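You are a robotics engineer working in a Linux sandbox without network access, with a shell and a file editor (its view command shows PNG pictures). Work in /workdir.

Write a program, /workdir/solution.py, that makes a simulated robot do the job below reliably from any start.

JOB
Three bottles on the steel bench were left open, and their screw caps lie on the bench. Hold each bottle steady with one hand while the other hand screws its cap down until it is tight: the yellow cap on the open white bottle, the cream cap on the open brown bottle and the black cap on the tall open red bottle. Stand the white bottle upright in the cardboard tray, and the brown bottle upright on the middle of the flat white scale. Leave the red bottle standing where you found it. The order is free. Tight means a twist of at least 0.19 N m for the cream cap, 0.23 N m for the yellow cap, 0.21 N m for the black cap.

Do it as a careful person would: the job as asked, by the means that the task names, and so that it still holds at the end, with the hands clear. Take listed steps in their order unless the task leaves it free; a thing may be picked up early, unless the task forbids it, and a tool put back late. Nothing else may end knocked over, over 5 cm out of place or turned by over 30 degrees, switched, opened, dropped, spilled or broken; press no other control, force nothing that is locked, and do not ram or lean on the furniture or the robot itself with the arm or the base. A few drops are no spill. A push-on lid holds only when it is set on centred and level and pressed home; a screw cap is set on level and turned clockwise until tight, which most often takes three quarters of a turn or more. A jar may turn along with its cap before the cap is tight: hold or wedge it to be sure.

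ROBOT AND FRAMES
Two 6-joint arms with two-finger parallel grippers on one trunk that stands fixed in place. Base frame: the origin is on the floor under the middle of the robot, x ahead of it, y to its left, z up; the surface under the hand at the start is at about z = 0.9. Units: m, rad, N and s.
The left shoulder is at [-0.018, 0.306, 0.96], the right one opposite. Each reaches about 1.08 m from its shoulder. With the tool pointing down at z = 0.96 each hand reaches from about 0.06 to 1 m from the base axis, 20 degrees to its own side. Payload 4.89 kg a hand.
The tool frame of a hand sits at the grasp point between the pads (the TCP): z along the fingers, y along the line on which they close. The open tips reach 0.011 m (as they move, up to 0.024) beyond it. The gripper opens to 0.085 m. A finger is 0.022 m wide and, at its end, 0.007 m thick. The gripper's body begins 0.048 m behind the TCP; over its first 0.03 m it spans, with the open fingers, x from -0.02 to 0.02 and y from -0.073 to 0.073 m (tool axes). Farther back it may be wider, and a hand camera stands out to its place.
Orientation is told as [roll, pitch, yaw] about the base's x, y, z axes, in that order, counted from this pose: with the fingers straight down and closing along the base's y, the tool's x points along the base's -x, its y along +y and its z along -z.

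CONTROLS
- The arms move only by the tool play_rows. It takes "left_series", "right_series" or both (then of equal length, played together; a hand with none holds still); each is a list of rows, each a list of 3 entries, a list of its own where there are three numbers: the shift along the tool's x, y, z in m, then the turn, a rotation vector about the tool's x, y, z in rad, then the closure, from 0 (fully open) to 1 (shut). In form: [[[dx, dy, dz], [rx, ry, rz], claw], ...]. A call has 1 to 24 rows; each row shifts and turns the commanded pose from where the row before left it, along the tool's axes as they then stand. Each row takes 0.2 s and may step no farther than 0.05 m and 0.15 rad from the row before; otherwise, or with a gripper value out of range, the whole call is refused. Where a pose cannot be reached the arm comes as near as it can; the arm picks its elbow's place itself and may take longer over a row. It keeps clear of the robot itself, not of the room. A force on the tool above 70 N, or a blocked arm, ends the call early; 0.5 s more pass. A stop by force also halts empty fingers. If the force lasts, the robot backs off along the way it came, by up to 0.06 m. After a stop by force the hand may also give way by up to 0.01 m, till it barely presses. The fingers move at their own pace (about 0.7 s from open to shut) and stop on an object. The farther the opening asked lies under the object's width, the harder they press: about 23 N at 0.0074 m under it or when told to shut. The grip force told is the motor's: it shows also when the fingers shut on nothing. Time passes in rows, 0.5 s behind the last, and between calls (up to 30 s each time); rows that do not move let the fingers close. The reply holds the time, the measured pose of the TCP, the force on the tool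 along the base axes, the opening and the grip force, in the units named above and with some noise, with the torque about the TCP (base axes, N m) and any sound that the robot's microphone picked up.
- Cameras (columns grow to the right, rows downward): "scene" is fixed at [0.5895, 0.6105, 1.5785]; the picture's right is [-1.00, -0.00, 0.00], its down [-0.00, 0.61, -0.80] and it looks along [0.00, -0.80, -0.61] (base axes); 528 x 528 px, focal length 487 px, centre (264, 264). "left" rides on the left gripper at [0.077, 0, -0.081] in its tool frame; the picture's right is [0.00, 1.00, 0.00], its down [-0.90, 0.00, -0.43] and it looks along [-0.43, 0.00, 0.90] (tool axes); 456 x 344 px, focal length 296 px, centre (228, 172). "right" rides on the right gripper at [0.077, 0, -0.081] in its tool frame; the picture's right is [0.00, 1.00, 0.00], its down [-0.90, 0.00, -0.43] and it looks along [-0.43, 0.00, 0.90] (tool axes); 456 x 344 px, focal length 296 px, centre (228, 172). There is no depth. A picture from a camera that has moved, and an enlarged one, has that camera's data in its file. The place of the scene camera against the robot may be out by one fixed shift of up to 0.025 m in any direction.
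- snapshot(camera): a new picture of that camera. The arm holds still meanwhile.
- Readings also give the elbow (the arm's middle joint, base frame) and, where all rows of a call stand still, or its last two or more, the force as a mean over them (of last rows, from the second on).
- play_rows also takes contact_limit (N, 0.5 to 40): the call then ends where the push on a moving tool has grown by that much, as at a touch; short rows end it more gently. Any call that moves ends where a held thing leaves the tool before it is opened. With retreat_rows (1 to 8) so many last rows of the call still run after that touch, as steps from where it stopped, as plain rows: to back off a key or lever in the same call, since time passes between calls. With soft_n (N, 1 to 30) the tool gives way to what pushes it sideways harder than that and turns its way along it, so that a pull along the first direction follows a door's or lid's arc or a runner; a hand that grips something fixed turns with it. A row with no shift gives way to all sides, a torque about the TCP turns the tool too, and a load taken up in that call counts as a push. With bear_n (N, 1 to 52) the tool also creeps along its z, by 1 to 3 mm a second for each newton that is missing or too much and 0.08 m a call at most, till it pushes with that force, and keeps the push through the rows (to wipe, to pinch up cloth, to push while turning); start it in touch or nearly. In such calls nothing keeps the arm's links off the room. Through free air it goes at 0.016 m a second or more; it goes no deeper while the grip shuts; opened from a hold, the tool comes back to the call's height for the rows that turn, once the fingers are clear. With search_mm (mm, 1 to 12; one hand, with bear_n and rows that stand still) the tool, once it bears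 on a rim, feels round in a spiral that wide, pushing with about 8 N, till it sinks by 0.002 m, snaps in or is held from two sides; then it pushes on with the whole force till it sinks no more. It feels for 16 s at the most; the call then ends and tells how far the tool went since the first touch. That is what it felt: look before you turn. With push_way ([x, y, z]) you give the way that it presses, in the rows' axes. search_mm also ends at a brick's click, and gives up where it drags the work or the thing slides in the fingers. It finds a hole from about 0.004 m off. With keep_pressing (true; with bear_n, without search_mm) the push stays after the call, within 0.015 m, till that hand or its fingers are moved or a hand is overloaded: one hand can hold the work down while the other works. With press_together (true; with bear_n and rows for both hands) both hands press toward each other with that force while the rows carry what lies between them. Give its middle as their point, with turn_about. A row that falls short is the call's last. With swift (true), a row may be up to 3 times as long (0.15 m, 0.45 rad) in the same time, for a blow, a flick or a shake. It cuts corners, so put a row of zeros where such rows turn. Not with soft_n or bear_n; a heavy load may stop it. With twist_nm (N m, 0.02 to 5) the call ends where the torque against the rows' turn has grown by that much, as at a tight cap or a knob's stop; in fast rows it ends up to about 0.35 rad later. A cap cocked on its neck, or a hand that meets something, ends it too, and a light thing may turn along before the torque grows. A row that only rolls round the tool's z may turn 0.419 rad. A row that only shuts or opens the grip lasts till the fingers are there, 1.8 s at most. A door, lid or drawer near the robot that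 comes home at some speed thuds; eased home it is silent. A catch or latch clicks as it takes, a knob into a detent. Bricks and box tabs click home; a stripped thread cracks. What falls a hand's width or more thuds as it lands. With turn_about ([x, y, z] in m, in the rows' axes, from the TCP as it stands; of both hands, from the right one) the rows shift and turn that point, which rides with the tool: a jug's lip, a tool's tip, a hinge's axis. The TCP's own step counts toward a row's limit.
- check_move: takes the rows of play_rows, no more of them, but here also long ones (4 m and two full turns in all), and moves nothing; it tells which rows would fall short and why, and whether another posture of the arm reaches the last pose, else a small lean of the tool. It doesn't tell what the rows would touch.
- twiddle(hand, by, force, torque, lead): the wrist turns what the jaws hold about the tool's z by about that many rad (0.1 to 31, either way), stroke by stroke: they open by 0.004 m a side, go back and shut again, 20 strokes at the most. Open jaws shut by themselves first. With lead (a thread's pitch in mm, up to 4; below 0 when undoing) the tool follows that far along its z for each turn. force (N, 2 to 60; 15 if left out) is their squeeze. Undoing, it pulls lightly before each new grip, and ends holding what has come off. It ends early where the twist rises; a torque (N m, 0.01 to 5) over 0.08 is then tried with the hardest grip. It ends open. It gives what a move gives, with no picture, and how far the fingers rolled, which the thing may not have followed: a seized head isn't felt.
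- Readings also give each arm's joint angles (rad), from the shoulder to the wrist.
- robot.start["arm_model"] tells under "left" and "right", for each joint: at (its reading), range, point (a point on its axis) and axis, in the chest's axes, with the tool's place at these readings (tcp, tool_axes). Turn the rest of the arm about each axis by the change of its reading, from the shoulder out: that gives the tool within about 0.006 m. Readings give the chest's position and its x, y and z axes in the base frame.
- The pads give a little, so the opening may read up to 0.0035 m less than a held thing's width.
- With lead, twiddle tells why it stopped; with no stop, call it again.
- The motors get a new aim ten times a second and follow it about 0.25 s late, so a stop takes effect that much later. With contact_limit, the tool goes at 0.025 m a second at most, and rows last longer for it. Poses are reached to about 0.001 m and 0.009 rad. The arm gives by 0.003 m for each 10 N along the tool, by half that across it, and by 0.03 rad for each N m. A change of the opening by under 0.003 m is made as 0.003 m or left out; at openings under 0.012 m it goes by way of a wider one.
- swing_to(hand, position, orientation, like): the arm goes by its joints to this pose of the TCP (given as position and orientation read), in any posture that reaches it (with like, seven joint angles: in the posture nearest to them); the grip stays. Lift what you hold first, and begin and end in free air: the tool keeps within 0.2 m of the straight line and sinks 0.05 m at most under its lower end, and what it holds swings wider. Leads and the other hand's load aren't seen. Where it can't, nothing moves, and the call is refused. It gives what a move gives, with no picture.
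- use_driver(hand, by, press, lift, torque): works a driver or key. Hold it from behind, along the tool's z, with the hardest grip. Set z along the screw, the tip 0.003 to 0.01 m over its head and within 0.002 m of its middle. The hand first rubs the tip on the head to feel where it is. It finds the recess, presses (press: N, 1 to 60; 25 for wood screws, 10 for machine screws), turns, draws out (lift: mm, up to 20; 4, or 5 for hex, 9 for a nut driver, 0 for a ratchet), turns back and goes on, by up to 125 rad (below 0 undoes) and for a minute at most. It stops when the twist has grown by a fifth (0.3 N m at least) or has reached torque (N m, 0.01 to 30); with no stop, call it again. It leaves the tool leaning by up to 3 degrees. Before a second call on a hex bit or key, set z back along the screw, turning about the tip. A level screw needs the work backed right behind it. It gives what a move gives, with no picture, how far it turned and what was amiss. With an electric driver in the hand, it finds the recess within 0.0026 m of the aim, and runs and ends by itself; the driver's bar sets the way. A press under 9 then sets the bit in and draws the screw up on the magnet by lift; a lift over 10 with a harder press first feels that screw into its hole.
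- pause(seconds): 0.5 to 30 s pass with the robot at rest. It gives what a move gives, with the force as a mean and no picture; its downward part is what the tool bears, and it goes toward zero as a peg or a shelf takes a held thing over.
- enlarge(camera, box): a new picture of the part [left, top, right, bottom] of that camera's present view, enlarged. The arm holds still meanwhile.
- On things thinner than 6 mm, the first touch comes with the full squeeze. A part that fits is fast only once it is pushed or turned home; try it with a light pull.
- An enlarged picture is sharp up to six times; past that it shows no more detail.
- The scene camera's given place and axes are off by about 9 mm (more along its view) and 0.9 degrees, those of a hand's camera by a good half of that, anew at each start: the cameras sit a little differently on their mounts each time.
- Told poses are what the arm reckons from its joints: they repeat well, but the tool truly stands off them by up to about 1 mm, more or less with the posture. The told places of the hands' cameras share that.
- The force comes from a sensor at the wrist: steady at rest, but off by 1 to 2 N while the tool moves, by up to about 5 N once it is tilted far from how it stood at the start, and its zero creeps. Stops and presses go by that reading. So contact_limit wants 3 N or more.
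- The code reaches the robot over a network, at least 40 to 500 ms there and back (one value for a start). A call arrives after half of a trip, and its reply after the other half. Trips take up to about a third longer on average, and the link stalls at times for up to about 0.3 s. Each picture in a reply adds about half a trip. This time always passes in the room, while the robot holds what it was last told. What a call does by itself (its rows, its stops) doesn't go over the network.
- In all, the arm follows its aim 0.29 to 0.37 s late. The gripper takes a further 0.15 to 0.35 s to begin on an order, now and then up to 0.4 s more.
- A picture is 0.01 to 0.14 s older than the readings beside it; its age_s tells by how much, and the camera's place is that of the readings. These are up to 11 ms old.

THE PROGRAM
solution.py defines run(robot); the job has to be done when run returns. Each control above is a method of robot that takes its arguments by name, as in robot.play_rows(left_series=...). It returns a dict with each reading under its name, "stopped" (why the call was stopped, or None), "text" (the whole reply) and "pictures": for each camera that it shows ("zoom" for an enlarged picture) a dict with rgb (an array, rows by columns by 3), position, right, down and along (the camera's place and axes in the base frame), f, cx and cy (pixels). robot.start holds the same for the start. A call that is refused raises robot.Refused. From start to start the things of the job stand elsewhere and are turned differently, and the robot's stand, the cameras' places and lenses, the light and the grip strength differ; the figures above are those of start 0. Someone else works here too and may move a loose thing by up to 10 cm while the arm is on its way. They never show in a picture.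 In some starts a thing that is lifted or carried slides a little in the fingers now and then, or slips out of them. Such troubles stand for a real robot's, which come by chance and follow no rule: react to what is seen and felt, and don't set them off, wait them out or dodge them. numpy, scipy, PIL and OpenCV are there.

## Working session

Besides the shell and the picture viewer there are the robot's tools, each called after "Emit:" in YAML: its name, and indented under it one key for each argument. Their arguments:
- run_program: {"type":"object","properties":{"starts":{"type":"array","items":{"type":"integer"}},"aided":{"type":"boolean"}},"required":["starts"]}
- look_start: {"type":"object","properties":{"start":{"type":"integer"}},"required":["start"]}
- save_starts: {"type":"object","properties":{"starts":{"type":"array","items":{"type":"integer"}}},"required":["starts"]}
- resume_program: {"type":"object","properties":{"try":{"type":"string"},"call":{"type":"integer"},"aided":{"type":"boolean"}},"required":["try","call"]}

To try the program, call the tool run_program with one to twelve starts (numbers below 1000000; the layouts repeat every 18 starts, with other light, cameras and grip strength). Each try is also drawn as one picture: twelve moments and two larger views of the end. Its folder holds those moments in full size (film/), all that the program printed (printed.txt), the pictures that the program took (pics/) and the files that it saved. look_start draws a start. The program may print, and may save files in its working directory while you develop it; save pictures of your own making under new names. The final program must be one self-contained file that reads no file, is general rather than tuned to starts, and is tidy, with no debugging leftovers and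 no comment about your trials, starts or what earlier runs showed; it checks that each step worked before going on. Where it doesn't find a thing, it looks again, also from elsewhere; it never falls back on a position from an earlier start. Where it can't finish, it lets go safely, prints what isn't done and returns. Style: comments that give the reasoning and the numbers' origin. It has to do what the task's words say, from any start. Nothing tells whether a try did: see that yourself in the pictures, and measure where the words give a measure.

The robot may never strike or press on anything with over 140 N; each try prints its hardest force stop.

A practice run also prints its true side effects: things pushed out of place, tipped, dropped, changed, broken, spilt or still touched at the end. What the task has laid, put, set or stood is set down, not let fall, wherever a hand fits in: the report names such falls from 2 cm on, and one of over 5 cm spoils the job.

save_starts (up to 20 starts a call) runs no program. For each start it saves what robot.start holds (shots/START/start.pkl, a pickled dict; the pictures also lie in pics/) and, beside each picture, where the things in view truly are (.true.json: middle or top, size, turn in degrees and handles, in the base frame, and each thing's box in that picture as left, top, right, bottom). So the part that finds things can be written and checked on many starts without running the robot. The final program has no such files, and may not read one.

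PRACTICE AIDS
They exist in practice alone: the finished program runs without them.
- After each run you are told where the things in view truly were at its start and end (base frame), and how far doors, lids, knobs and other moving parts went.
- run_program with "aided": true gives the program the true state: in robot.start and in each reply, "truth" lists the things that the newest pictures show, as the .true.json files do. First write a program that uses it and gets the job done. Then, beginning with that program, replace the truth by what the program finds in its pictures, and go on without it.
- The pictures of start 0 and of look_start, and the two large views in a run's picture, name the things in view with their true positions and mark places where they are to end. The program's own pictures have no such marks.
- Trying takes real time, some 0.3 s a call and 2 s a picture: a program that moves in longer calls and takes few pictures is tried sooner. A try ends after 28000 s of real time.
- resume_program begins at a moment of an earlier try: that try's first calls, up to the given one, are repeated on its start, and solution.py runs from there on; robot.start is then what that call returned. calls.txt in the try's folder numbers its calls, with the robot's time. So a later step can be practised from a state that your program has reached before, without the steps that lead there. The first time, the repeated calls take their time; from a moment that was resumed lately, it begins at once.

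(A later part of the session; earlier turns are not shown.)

View /workdir/dev/m_left0.png

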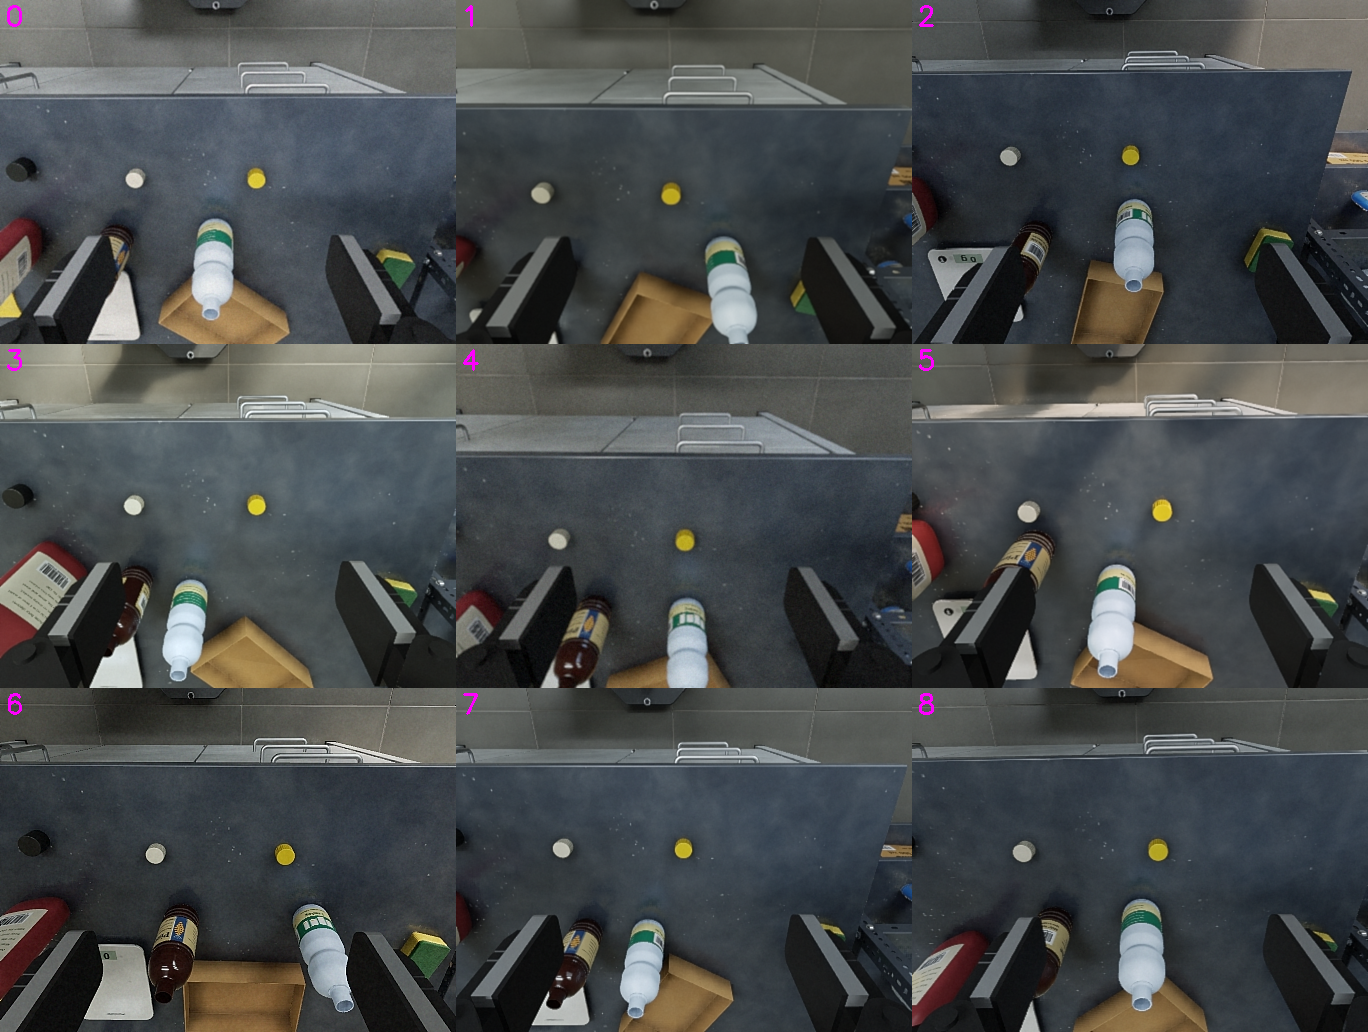

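View /workdir/dev/m_right1.png

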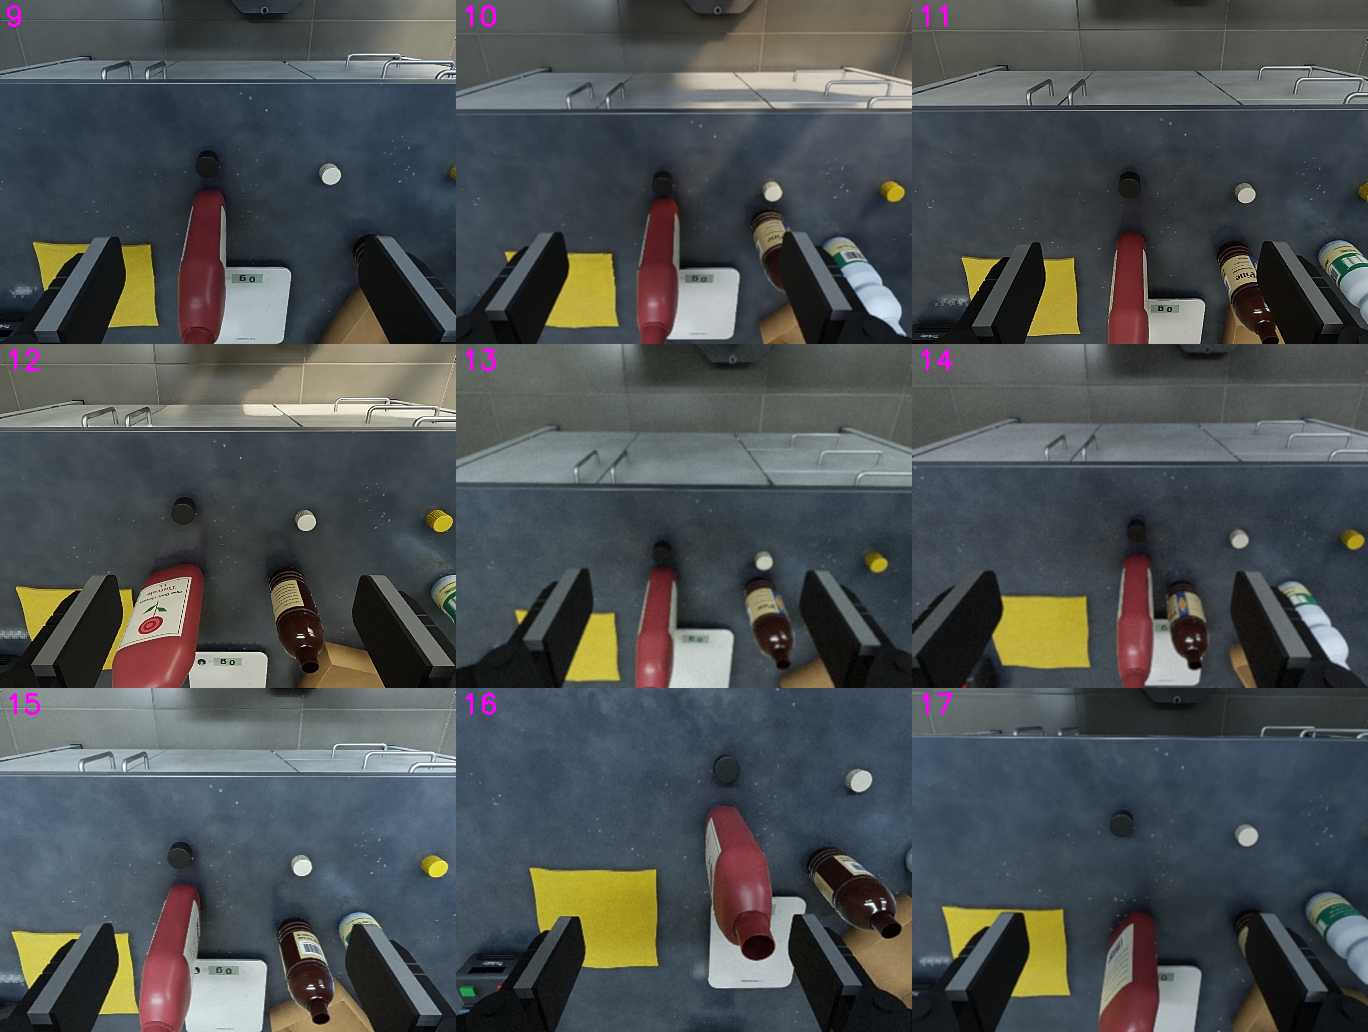

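```bash
cd /workdir; cat > dev/base.py <<'E'
import numpy as np, pickle
from scipy.spatial.transform import Rotation as Rot
R0=np.diag([-1.,1.,-1.])
def ori2R(o): return Rot.from_euler('xyz',o).as_matrix()@R0
def R2ori(R): return Rot.from_matrix(R@R0).as_euler('xyz')
def Rz(a): return Rot.from_rotvec([0,0,a]).as_matrix()
def Ry(a): return Rot.from_rotvec([0,a,0]).as_matrix()
def tool(yaw,lean=0.,spin=0.):
    return Rz(yaw)@Ry(-lean)@Rz(spin)@R0
class B:
    def __init__(s,robot):
        s.r=robot; s.last=robot.start; s.claw={'left':0.,'right':0.}
    def pose(s,h): return np.array(s.last[h+'_position']),ori2R(s.last[h+'_orientation'])
    def rows(s,h,p,R,claw=None,step=0.04,turn=0.12):
        p0,Ra=s.pose(h); p=np.array(p,float)
        rv=Rot.from_matrix(Ra.T@R).as_rotvec()
        n=max(1,int(np.ceil(max(np.linalg.norm(p-p0)/step,np.linalg.norm(rv)/turn))))
        c=s.claw[h] if claw is None else claw
        out=[]
        for i in range(n):
            Ri=Ra@Rot.from_rotvec(rv*i/n).as_matrix()
            out.append([list(map(float,Ri.T@(p-p0)/n)),list(map(float,rv/n)),c])
        return out
    def play(s,h,rows,**k):
        s.claw[h]=rows[-1][2]
        for i in range(0,len(rows),24):
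            s.last=s.r.play_rows(**{h+'_series':rows[i:i+24]},**k)
            if s.last['stopped']: print('STOP',h,s.last['stopped']); break
        return s.last
    def move(s,h,p,R,claw=None,step=0.04,turn=0.12,**k):
        s.play(h,s.rows(h,p,R,claw,step,turn),**k)
        p1,R1=s.pose(h)
        print('move',h,np.round(p,4),'err mm',np.round((p1-p)*1e3,1),'rot',np.round(Rot.from_matrix(R1@R.T).as_rotvec(),3),'F',s.last[h+'_ft_force'],'t',s.last['time_s'])
        return s.last
    def grip(s,h,c,n=1):
        s.play(h,[[[0,0,0],[0,0,0],c]]*n)
        print('grip',h,c,s.last[h+'_gripper_width'],s.last[h+'_finger_force'],'F',s.last[h+'_ft_force'],s.last[h+'_moment'])
def truth(rep):
    t=rep['truth']
    if isinstance(t,dict): t=t['things']
    return {x['name']:x for x in t}
E
cat dev/base.py > solution.py; cat >> solution.py <<'E'
def run(robot):
    b=B(robot)
    print(robot.start['truth'])
    print([m for m in dir(robot) if not m.startswith('_')])
    r=robot.enlarge(camera='scene',box=[370,0,528,200]); print(r.keys()); print(r['text']); print({k:v for k,v in r['pictures']['zoom'].items() if k!='rgb'},r['pictures']['zoom']['rgb'].shape)
    r=b.move('right',[0.5,-0.2,1.35],tool(0)); print(r.keys(), r['pictures'].keys() if 'pictures' in r else None); print(r['text'])
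    r=robot.check_move(right_series=b.rows('right',[0.5,0.0,1.35],tool(0))); print(r)
    r=robot.check_move(right_series=[[[-0.6,0,0],[0,0,0],0]]); print(r)
    for c in [0.2,0.5,0.65,1.0,0.0]: b.grip('right',c)
    r=robot.snapshot(camera='right'); print(r.keys()); print(r['text'])
    # side views of the bottles with the left camera
    b.move('right',[0.4,-0.55,1.35],tool(0))
    b.move('left',[0.40,0.13,1.25],tool(-0.4,1.1))
    b.move('left',[0.45,0.12,1.10],tool(-0.4,1.1))
    print(b.last['text'])
    robot.snapshot(camera='left')
    robot.enlarge(camera='left',box=[128,40,328,240])
    robot.snapshot(camera='scene')
    robot.enlarge(camera='scene',box=[230,200,528,498])
    b.move('left',[0.45,0.12,1.35],tool(-0.4,1.1))
E
```

```text
(no output)
```

Emit:
run_program:
  starts: [0]
  aided: true

```text
start 0: the program ran to its end; ended at 24 s after 18 calls; force stops 0; side effects: none; picture: runs/002_start0/film.png
truly, at the start (base frame, m): fabric whitener bottle middle [0.675, 0.013, 0.998], turned 55.0 degrees; pine disinfectant bottle middle [0.687, -0.186, 0.992], turned -127.0 degrees; red floor cleaner bottle middle [0.693, -0.373, 1.033], turned -14.0 degrees; display tray top [0.896, 0.031, 0.904], turned 139.0 degrees; kitchen scale pan top [0.895, -0.26, 0.918], turned -90.0 degrees; black cap middle [0.53, -0.33, 0.914], turned -90.0 degrees; cream cap middle [0.55, -0.13, 0.909], turned -90.0 degrees; yellow cap middle [0.55, 0.09, 0.911], turned -90.0 degrees
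truly, at the end (base frame, m): fabric whitener bottle middle [0.675, 0.013, 0.998], turned 55.0 degrees; pine disinfectant bottle middle [0.687, -0.186, 0.992], turned -127.0 degrees; red floor cleaner bottle middle [0.693, -0.373, 1.033], turned -14.0 degrees; display tray top [0.896, 0.031, 0.904], turned 139.0 degrees; kitchen scale pan top [0.895, -0.26, 0.918], turned -90.0 degrees; yellow cap middle [0.55, 0.09, 0.911], turned -90.0 degrees
truly, parts that move: top bench drawer slides from 0 (shut) to 400 (open) mm: 0 at the start, 0 to 0 on the way, 0 at the end
entre': [0.675, 0.013, 0.998], 'size': [0.068, 0.068, 0.197], 'yaw': 55.0, 'tilt': 0, 'foot_top_z': [0.9, 1.097]}, {'name': 'pine disinfectant bottle', 'centre': [0.687, -0.186, 0.992], 'size': [0.068, 0.068, 0.185], 'yaw': -127.0, 'tilt': 0, 'foot_top_z': [0.9, 1.085]}, {'name': 'red floor cleaner bottle', 'centre': [0.693, -0.373, 1.033], 'size': [0.112, 0.058, 0.266], 'yaw': -14.0, 'tilt': 0, 'foot_top_z': [0.9, 1.166]}, {'name': 'display tray', 'top': [0.896, 0.031, 0.904], 'size': [0.159, 0.234], 'yaw': 139.0}, {'name': 'kitchen scale pan', 'top': [0.895, -0.26, 0.918], 'size': [0.146, 0.14], 'yaw': -90.0}, {'name': 'yellow cap', 'centre': [0.55, 0.09, 0.911], 'size': [0.03, 0.03, 0.022], 'yaw': -90.0, 'tilt': 0, 'foot_top_z': [0.9, 0.922]}, {'name': 'cream cap', 'centre': [0.55, -0.13, 0.909], 'size': [0.03, 0.03, 0.019], 'yaw': -90.0, 'tilt': 0, 'foot_top_z': [0.9, 0.919]}], 'pictures': {}}
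grip right 0.2 0.068 0.1 F [0.6, -0.4, 1.0] [0.05, 0.09, 0.01]
grip right 0.5 0.042 0.0 F [0.7, -0.4, 0.9] [0.06, 0.1, 0.01]
grip right 0.65 0.03 0.0 F [0.7, -0.2, 0.8] [0.03, 0.11, 0.01]
grip right 1.0 0.0 17.4 F [0.8, -0.4, 0.9] [0.07, 0.12, 0.0]
grip right 0.0 0.0848 0.1 F [0.6, -0.4, 0.8] [0.06, 0.1, 0.01]
dict_keys(['stopped', 'text', 'taken', 'truth', 'pictures'])
taken
move right [ 0.4  -0.55  1.35] err mm [-0.7  0.5 -0.1] rot [ 0.002 -0.002 -0.002] F [0.8, -0.9, 0.5] t 14.8
move left [0.4  0.13 1.25] err mm [-0.2  0.2 -0.2] rot [ 0.004  0.003 -0.001] F [1.2, 0.3, 0.8] t 17.7
move left [0.45 0.12 1.1 ] err mm [ 0.3 -0.4  0.6] rot [-0.005 -0.006  0.002] F [0.2, 1.0, 0.5] t 19.5
time_s: 19.5
left_position: [0.4503, 0.1196, 1.1006]
left_orientation: [-0.005, -1.107, -0.394]
left_ft_force: [0.2, 1.0, 0.5]
left_moment: [-0.03, 0.07, -0.09]
left_gripper_width: 0.0853
left_finger_force: 0.0
left_joint angles: [0.363, -0.202, 0.0, 2.487, 3.389, 1.538, -0.014]
left_elbow: [-0.022, 0.444, 1.376]
right_position: [0.3993, -0.5499, 1.3498]
right_orientation: [-0.002, 0.0, -0.002]
right_ft_force: [0.3, -0.4, 1.0]
right_moment: [0.05, 0.06, -0.02]
right_gripper_width: 0.0848
right_finger_force: 0.1
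right_joint angles: [-0.742, -0.213, 0.0, 1.199, 0.988, 1.573, -0.74]
right_elbow: [-0.0009, -0.3538, 1.3751]
left joints allow a turn about the tool's z of: [2.967, -2.967]
chest position: [-0.0, 0.0, 0.96]
chest axes: [[1.0, 0.0, 0.0001], [0.0, 1.0, 0.0], [-0.0001, 0.0, 1.0]]
move left [0.45 0.12 1.35] err mm [ 0.6 -0.9 -0.3] rot [0.006 0.009 0.   ] F [0.8, 0.5, 0.8] t 23.4
```

```bash
cd /workdir; ls runs/002_start0 runs/002_start0/pics; cut -c1-420 runs/002_start0/printed.txt | sed -n 2,32p; cat runs/002_start0/calls.txt | cut -c1-150
```

```text
runs/002_start0:
calls.txt
film
film.png
pics
printed.txt
solution.py

runs/002_start0/pics:
000_left.json
000_left.png
000_right.json
000_right.png
000_scene.json
000_scene.png
001_zoom.json
001_zoom.png
012_right.json
012_right.png
017_left.json
017_left.png
018_zoom.json
018_zoom.png
019_scene.json
019_scene.png
020_zoom.json
020_zoom.png
['Refused', 'start']
dict_keys(['stopped', 'text', '2.64 times; it has an f, cx and cy of its own', 'truth', 'pictures'])
2.64 times; it has an f, cx and cy of its own
{'position': array([0.5895, 0.6105, 1.5785]), 'right': array([-1.   , -0.002,  0.   ]), 'down': array([-0.0012,  0.6052, -0.7961]), 'along': array([ 0.0016, -0.7961, -0.6052]), 'f': 1286.9, 'cx': -169.0, 'cy': 697.0, 'age_s': 0.107} (528, 528, 3)
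move right [ 0.5  -0.2   1.35] err mm [-0.8  0.  -0.3] rot [-0.004  0.    -0.003] F [1.2, -0.9, 0.5] t 2.1
dict_keys(['stopped', 'text', 'time_s', 'left_position', 'left_orientation', 'left_ft_force', 'left_moment', 'left_gripper_width', 'left_finger_force', 'left_joint angles', 'left_elbow', 'right_position', 'right_orientation', 'right_ft_force', 'right_moment', 'right_gripper_width', 'right_finger_force', 'right_joint angles', 'right_elbow', "right joints allow a turn about the tool's z of", 'chest position', 'chest ax
time_s: 2.1
left_position: [0.3864, 0.0338, 1.3138]
left_orientation: [0.0, -0.002, -0.003]
left_ft_force: [0.3, -0.1, 0.0]
left_moment: [0.03, 0.06, 0.0]
left_gripper_width: 0.0853
left_finger_force: 0.0
left_joint angles: [0.602, 0.082, 0.0, 1.033, 1.119, 1.571, 0.599]
left_elbow: [0.085, 0.394, 1.3843]
right_position: [0.4992, -0.2, 1.3497]
right_orientation: [-0.004, 0.0, -0.003]
right_ft_force: [1.2, -0.9, 0.5]
right_moment: [0.12, 0.16, -0.01]
right_gripper_width: 0.0853
right_finger_force: 0.0
right_joint angles: [0.19, 0.098, 0.0, 0.913, 1.009, 1.574, 0.192]
right_elbow: [0.0988, -0.4049, 1.3831]
right joints allow a turn about the tool's z of: [2.793, -3.142]
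chest position: [0.0001, 0.0, 0.96]
chest axes: [[1.0, 0.0001, 0.0001], [-0.0001, 1.0, 0.0], [-0.0001, 0.0, 1.0]]
{'stopped': None, 'text': 'every row is in reach', 'every row is in reach': '', 'truth': [{'name': 'fabric whitener bottle', 'centre': [0.675, 0.013, 0.998], 'size': [0.068, 0.068, 0.197], 'yaw': 55.0, 'tilt': 0, 'foot_top_z': [0.9, 1.097]}, {'name': 'pine disinfectant bottle', 'centre': [0.687, -0.186, 0.992], 'size': [0.068, 0.068, 0.185], 'yaw': -127.0, 'tilt': 0, 'foot_top_z': [0.9, 1.085]}, {'name': 'red floor c
{'stopped': None, 'text': 'right hand would fall short: row 1 (row 1: joint 3 at its end (1 is at the shoulder); short by 0.445 m and 0.0 rad; no clear posture reaches the last pose from here)', 'right hand would fall short': 'row 1 (row 1: joint 3 at its end (1 is at the shoulder); short by 0.445 m and 0.0 rad; no clear posture reaches the last pose from here)', 'truth': [{'name': 'fabric whitener bottle', 'centre':
grip right 0.2 0.068 0.1 F [0.6, -0.4, 1.0] [0.05, 0.09, 0.01]
grip right 0.5 0.042 0.0 F [0.7, -0.4, 0.9] [0.06, 0.1, 0.01]
grip right 0.65 0.03 0.0 F [0.7, -0.2, 0.8] [0.03, 0.11, 0.01]
1 0.2 s enlarge
2 2.1 s play_rows
3 2.4 s check_move
4 2.7 s check_move
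5 4.2 s play_rows
6 6.0 s play_rows
7 7.6 s play_rows
8 9.3 s play_rows
9 11.5 s play_rows
10 11.8 s snapshot
11 14.8 s play_rows
12 17.7 s play_rows
13 19.5 s play_rows
14 19.7 s snapshot
15 20.1 s enlarge
16 20.6 s snapshot
17 21.0 s enlarge
18 23.4 s play_rows
```

```bash
cd /workdir; cat > dev/tile.py <<'E'
import sys,cv2,numpy as np
# tile.py out cols files...
out,cols=sys.argv[1],int(sys.argv[2]); fs=sys.argv[3:]
ims=[cv2.imread(f) for f in fs]
H=max(i.shape[0] for i in ims); W=max(i.shape[1] for i in ims)
rows=(len(ims)+cols-1)//cols
T=np.zeros((rows*H,cols*W,3),np.uint8)
for k,(i,f) in enumerate(zip(ims,fs)):
    i=i.copy(); cv2.putText(i,f.split('/')[-1][:-4],(3,14),0,0.45,(255,0,255),1)
    T[k//cols*H:k//cols*H+i.shape[0],k%cols*W:k%cols*W+i.shape[1]]=i
cv2.imwrite(out,T)
E
cd runs/002_start0/pics; python3 /workdir/dev/tile.py /workdir/dev/t.png 3 001_zoom.png 017_left.png 018_zoom.png 019_scene.png 020_zoom.png 012_right.png
```

```text
(no output)
```

View /workdir/dev/t.png

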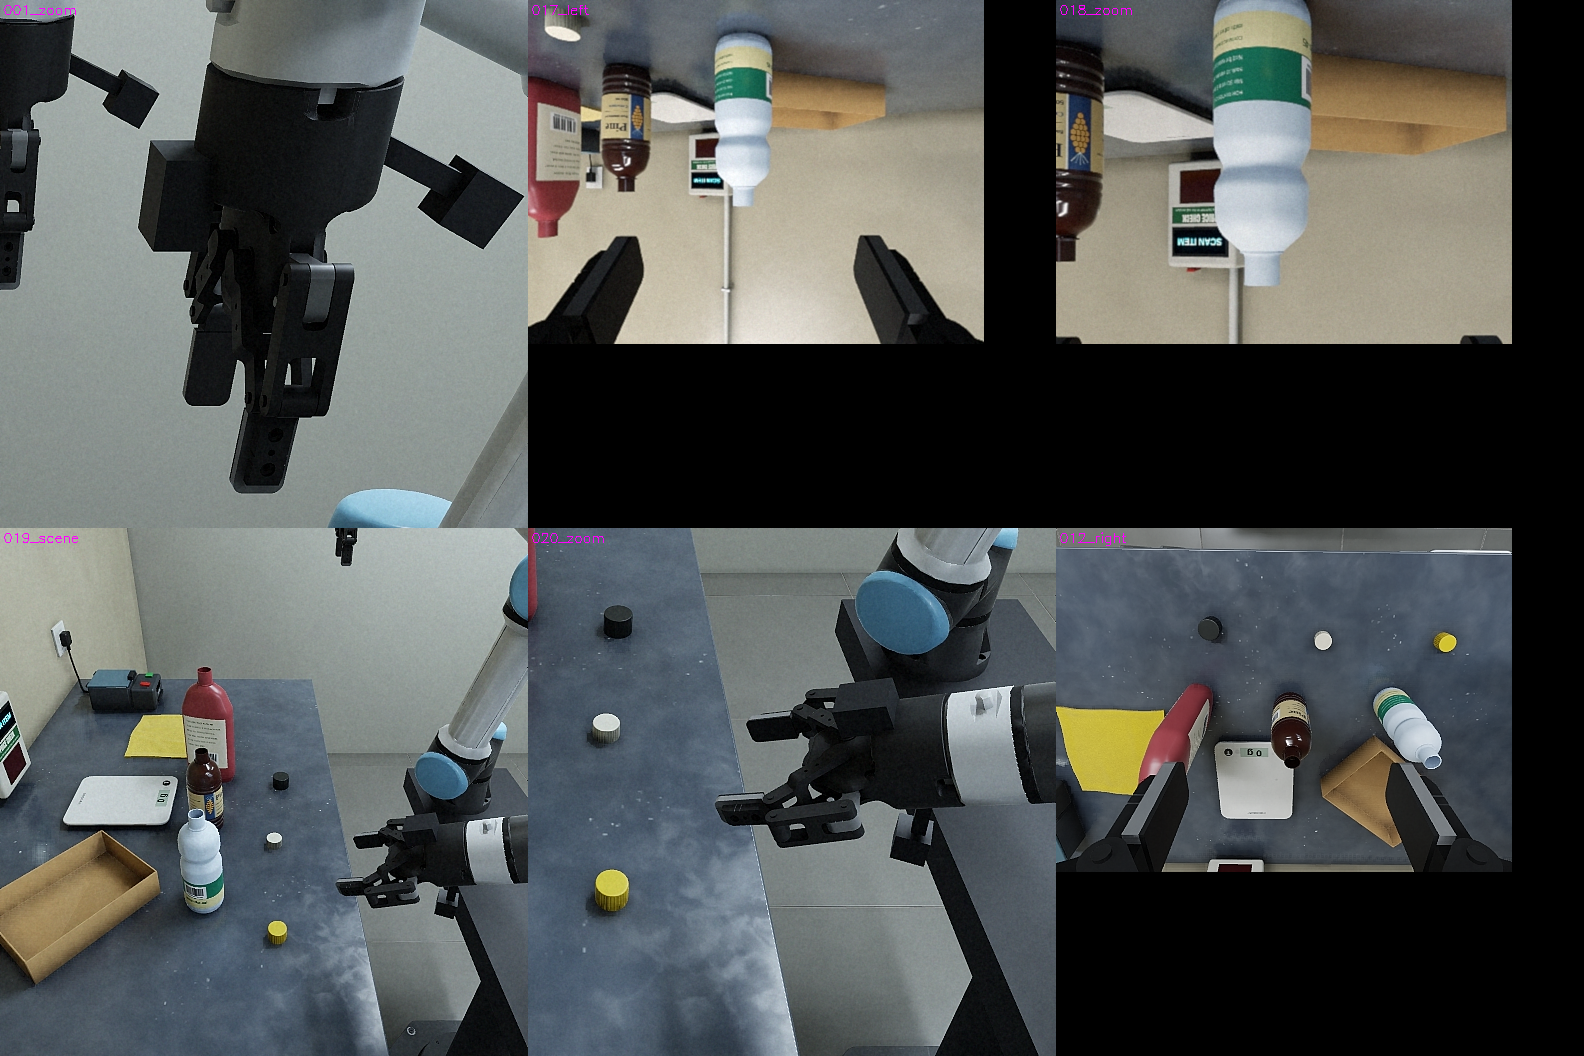

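```bash
cd /workdir; cat >> dev/base.py <<'E'
def project(p,X):
    d=np.asarray(X,float)-p['position']
    return np.stack([p['cx']+p['f']*(d@p['right'])/(d@p['along']),p['cy']+p['f']*(d@p['down'])/(d@p['along'])],-1)
CAM=np.array([0.077,0,-0.081])
def zoom(robot,cam,pic,X,half):
    u,v=project(pic,X); 
    return robot.enlarge(camera=cam,box=[float(u-half*1.33),float(v-half),float(u+half*1.33),float(v+half)])['pictures']['zoom']
E
cat dev/base.py > solution.py; cat >> solution.py <<'E'
def run(robot):
    b=B(robot); S={}
    def side(h,name,X,yaw,dist,lean=1.127,half=None):
        R=tool(yaw,lean); al=R@np.array([-0.43,0,0.903])
        c=np.array(X)-dist*al
        p=c-R@CAM
        p0,_=b.pose(h)
        b.move(h,[p[0],p[1],max(p[2],1.25)],R); b.move(h,p,R)
        pic=robot.snapshot(camera=h)['pictures'][h]; S[name]=pic
        if half:
            S[name+'_z']=zoom(robot,h,pic,X,half)
        b.move(h,[p[0],p[1],max(p[2],1.25)],R)
    b.move('right',[0.4,-0.55,1.35],tool(0))
    side('left','white',[0.64,0.334,1.01],-0.1,0.30,1.05,112)
    side('left','brown',[0.658,0.12,1.01],-0.3,0.30,1.05,112)
    b.move('left',[0.35,0.4,1.3],tool(0))
    side('right','red_n',[0.586,-0.18,1.04],0.0,0.30,1.05)
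    side('right','red_b',[0.586,-0.18,1.04],1.571,0.30,1.05)
    b.move('right',[0.55,-0.1,1.3],tool(0))
    b.move('right',[0.75,-0.1,1.25],tool(0,0.3))
    S['scale']=robot.snapshot(camera='right')['pictures']['right']
    b.move('right',[0.55,-0.05,1.25],tool(0))
    b.grip('right',0.65)
    side('left','grip_y',[0.55,-0.05,1.32],-1.571,0.36,1.127)
    b.move('right',[0.55,-0.05,1.25],tool(1.571))
    S['grip_x']=robot.snapshot(camera='left')['pictures']['left']
    b.grip('right',0.0)
    S['grip_x0']=robot.snapshot(camera='left')['pictures']['left']
    pickle.dump(S,open('S.pkl','wb'))
E
```

```text
(no output)
```

Emit:
run_program:
  starts: [9]

```text
start 9: the program ran to its end; ended at 51 s after 33 calls; force stops 0; side effects: none; picture: runs/003_start9/film.png
truly, at the start (base frame, m): fabric whitener bottle middle [0.64, 0.334, 0.998], turned 150.0 degrees; pine disinfectant bottle middle [0.658, 0.12, 0.992], turned 38.0 degrees; red floor cleaner bottle middle [0.586, -0.18, 1.033], turned 0.0 degrees; display tray top [0.886, 0.159, 0.904], turned -109.0 degrees; kitchen scale pan top [0.824, -0.11, 0.918], turned -90.0 degrees; black cap middle [0.48, -0.18, 0.914], turned -90.0 degrees; yellow cap middle [0.5, 0.24, 0.911], turned -90.0 degrees; cream cap middle [0.5, 0.02, 0.909], turned -90.0 degrees
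truly, at the end (base frame, m): fabric whitener bottle middle [0.64, 0.334, 0.998], turned 150.0 degrees; pine disinfectant bottle middle [0.658, 0.12, 0.992], turned 38.0 degrees; red floor cleaner bottle middle [0.586, -0.18, 1.033], turned 0.0 degrees; display tray top [0.886, 0.159, 0.904], turned -109.0 degrees; kitchen scale pan top [0.824, -0.11, 0.918], turned -90.0 degrees; cream cap middle [0.5, 0.02, 0.909], turned -90.0 degrees; black cap middle [0.48, -0.18, 0.914], turned -90.0 degrees; kitchen scale tare button middle [0.72, -0.165, 0.919], slid to -0.0 (shut 0.0, open 0.002); kitchen scale middle [0.806, -0.11, 0.909], turned -90.0 degrees; yellow cap middle [0.5, 0.24, 0.911], turned -90.0 degrees
truly, parts that move: top bench drawer slides from 0 (shut) to 400 (open) mm: 0 at the start, 0 to 0 on the way, 0 at the end; kitchen scale tare button slides from 0 (shut) to 2 (open) mm: -0 at the start, -0 to -0 on the way, -0 at the end; printer power switch turns from 8 (shut) to -8 (open) degrees: 8 at the start, 8 to 8 on the way, 8 at the end; price checker switch turns from 8 (shut) to -8 (open) degrees: -8 at the start, -8 to -8 on the way, -8 at the end
move right [ 0.4  -0.55  1.35] err mm [-0.6 -0.1  0.6] rot [ 0.002 -0.002 -0.002] F [-0.2, 0.3, 0.0] t 3.0
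move left [0.4504 0.353  1.25  ] err mm [-0.1  0.2  0.2] rot [0.002 0.003 0.002] F [-2.5, 0.9, -1.3] t 5.4
move left [0.4504 0.353  1.0594] err mm [-0.3 -0.4 -0.4] rot [0.001 0.001 0.001] F [-2.9, 0.5, -0.9] t 7.2
move left [0.4504 0.353  1.25  ] err mm [ 0.   0.2 -0.2] rot [-0.     0.003  0.   ] F [-2.9, 0.9, -1.0] t 9.1
move left [0.4759 0.1763 1.25  ] err mm [-0.8 -0.3  1.1] rot [-0.002  0.001  0.004] F [-2.6, 0.9, -1.4] t 10.8
move left [0.4759 0.1763 1.0594] err mm [ 1.5  0.4 -0.4] rot [ 0.001 -0.009 -0.007] F [-2.8, 1.0, -0.7] t 12.5
move left [0.4759 0.1763 1.25  ] err mm [ 0.6  0.6 -0.2] rot [0.004 0.004 0.002] F [-3.2, 0.8, -1.4] t 14.4
move left [0.35 0.4  1.3 ] err mm [-0.3 -0.5 -0.6] rot [-0.005 -0.002  0.002] F [-0.2, -0.4, 0.2] t 17.1
move right [ 0.3954 -0.18    1.25  ] err mm [-0.4 -0.1 -0.1] rot [ 0.004 -0.001  0.001] F [-2.3, -3.3, 1.8] t 19.8
move right [ 0.3954 -0.18    1.0894] err mm [-0.2  0.   0. ] rot [-0.007 -0.001  0.002] F [-2.4, -2.6, 1.6] t 21.6
move right [ 0.3954 -0.18    1.25  ] err mm [-0.1 -1.1  0.7] rot [ 0.002 -0.001  0.   ] F [-2.2, -3.3, 1.1] t 23.4
move right [ 0.586  -0.3706  1.25  ] err mm [-0.4  0.2 -0.2] rot [ 0.001 -0.001 -0.007] F [-3.6, -8.4, 1.2] t 26.9
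move right [ 0.586  -0.3706  1.0894] err mm [ 0.3 -0.8 -0.6] rot [0.004 0.    0.005] F [-3.1, -8.8, 1.6] t 28.6
move right [ 0.586  -0.3706  1.25  ] err mm [ 0.2  1.  -0.3] rot [-0.009 -0.001 -0.002] F [-3.1, -8.8, 0.9] t 30.4
move right [ 0.55 -0.1   1.3 ] err mm [-0.1 -0.2  1. ] rot [0.003 0.002 0.002] F [-0.2, -0.2, 0.6] t 34.3
move right [ 0.75 -0.1   1.25] err mm [ 0.2  0.7 -0.2] rot [-0.     0.003  0.002] F [-0.6, -0.6, 0.1] t 36.4
move right [ 0.55 -0.05  1.25] err mm [0.  0.  0.1] rot [ 0.002 -0.004  0.   ] F [-0.3, -0.3, 0.3] t 38.4
grip right 0.65 0.0296 0.0 F [-0.7, 0.1, 0.3] [-0.01, -0.12, 0.01]
move left [0.5501 0.2038 1.3545] err mm [ 0.3  0.8 -0.1] rot [-0.    -0.003 -0.003] F [-2.4, 0.4, 1.5] t 44.0
move left [0.5501 0.2038 1.3545] err mm [-0.3 -0.4  0.8] rot [-0.002 -0.002 -0.001] F [-2.0, 0.7, 1.0] t 44.9
move left [0.5501 0.2038 1.3545] err mm [-0.3 -0.4 -0.2] rot [-0.002 -0.002  0.001] F [-2.0, 0.7, 1.3] t 45.9
move right [ 0.55 -0.05  1.25] err mm [ 0.1  0.4 -0.1] rot [0.002 0.003 0.   ] F [-0.4, -0.2, 0.0] t 49.4
grip right 0.0 0.0853 0.1 F [-0.2, -0.1, 0.2] [0.01, -0.04, 0.01]
```

```bash
cd /workdir; cat > dev/rect.py <<'E'
import sys; sys.path.insert(0,'/workdir/dev')
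from base import *; import cv2
def rect(p,O,U,V,ur,vr,s=2.5,grid=10):
    u=np.arange(ur[0],ur[1],1/s); v=np.arange(vr[1],vr[0],-1/s)
    X=np.array(O)+u[None,:,None]*1e-3*np.array(U)+v[:,None,None]*1e-3*np.array(V)
    m=project(p,X).astype(np.float32)-0.5
    im=cv2.remap(np.ascontiguousarray(p['rgb']),m[...,0],m[...,1],cv2.INTER_CUBIC)
    ov=im.copy()
    for a in range(int(np.ceil(ur[0]/grid))*grid,ur[1],grid):
        x=int((a-ur[0])*s); cv2.line(ov,(x,0),(x,im.shape[0]),(0,255,255) if a%50 else (255,0,255),1)
    for a in range(int(np.ceil(vr[0]/grid))*grid,vr[1],grid):
        y=int((vr[1]-a)*s); cv2.line(ov,(0,y),(im.shape[1],y),(0,255,255) if a%50 else (255,0,255),1)
    im=cv2.addWeighted(im,0.72,ov,0.28,0)
    for a in range(int(np.ceil(vr[0]/50))*50,vr[1],50): cv2.putText(im,str(a),(0,int((vr[1]-a)*s)),0,0.4,(255,255,0),1)
    for a in range(int(np.ceil(ur[0]/50))*50,ur[1],50): cv2.putText(im,str(a),(int((a-ur[0])*s),10),0,0.4,(255,255,0),1)
    return im
E
python3 - <<'E'
import sys; sys.path.insert(0,'/workdir/dev')
from rect import *
S=pickle.load(open('/workdir/runs/003_start9/S.pkl','rb'))
ims=[]
for n,O,yaw,w in [('white_z',[0.64,0.334,0.9],-0.1,50),('brown_z',[0.658,0.12,0.9],-0.3,50),('red_n',[0.586,-0.18,0.9],0,50),('red_b',[0.586,-0.18,0.9],1.571,70)]:
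    ims.append(rect(S[n],O,[np.sin(yaw),-np.cos(yaw),0],[0,0,1],(-w,w),(-20,280),3))
cv2.imwrite('/workdir/dev/t.png',np.hstack(ims)[:,:,::-1])
ims=[rect(S[n],[0.55,-0.05,1.25],[1,0,0],[0,0,1],(-110,110),(-40,250),2.3) for n in ['grip_y','grip_x','grip_x0']]
cv2.imwrite('/workdir/dev/t2.png',np.hstack(ims)[:,:,::-1])
a=rect(S['scale'],[0.824,-0.11,0.918],[0,1,0],[-1,0,0],(-130,420),(-220,150),2)
cv2.imwrite('/workdir/dev/t3.png',a[:,:,::-1])
E
```

```text
(no output)
```

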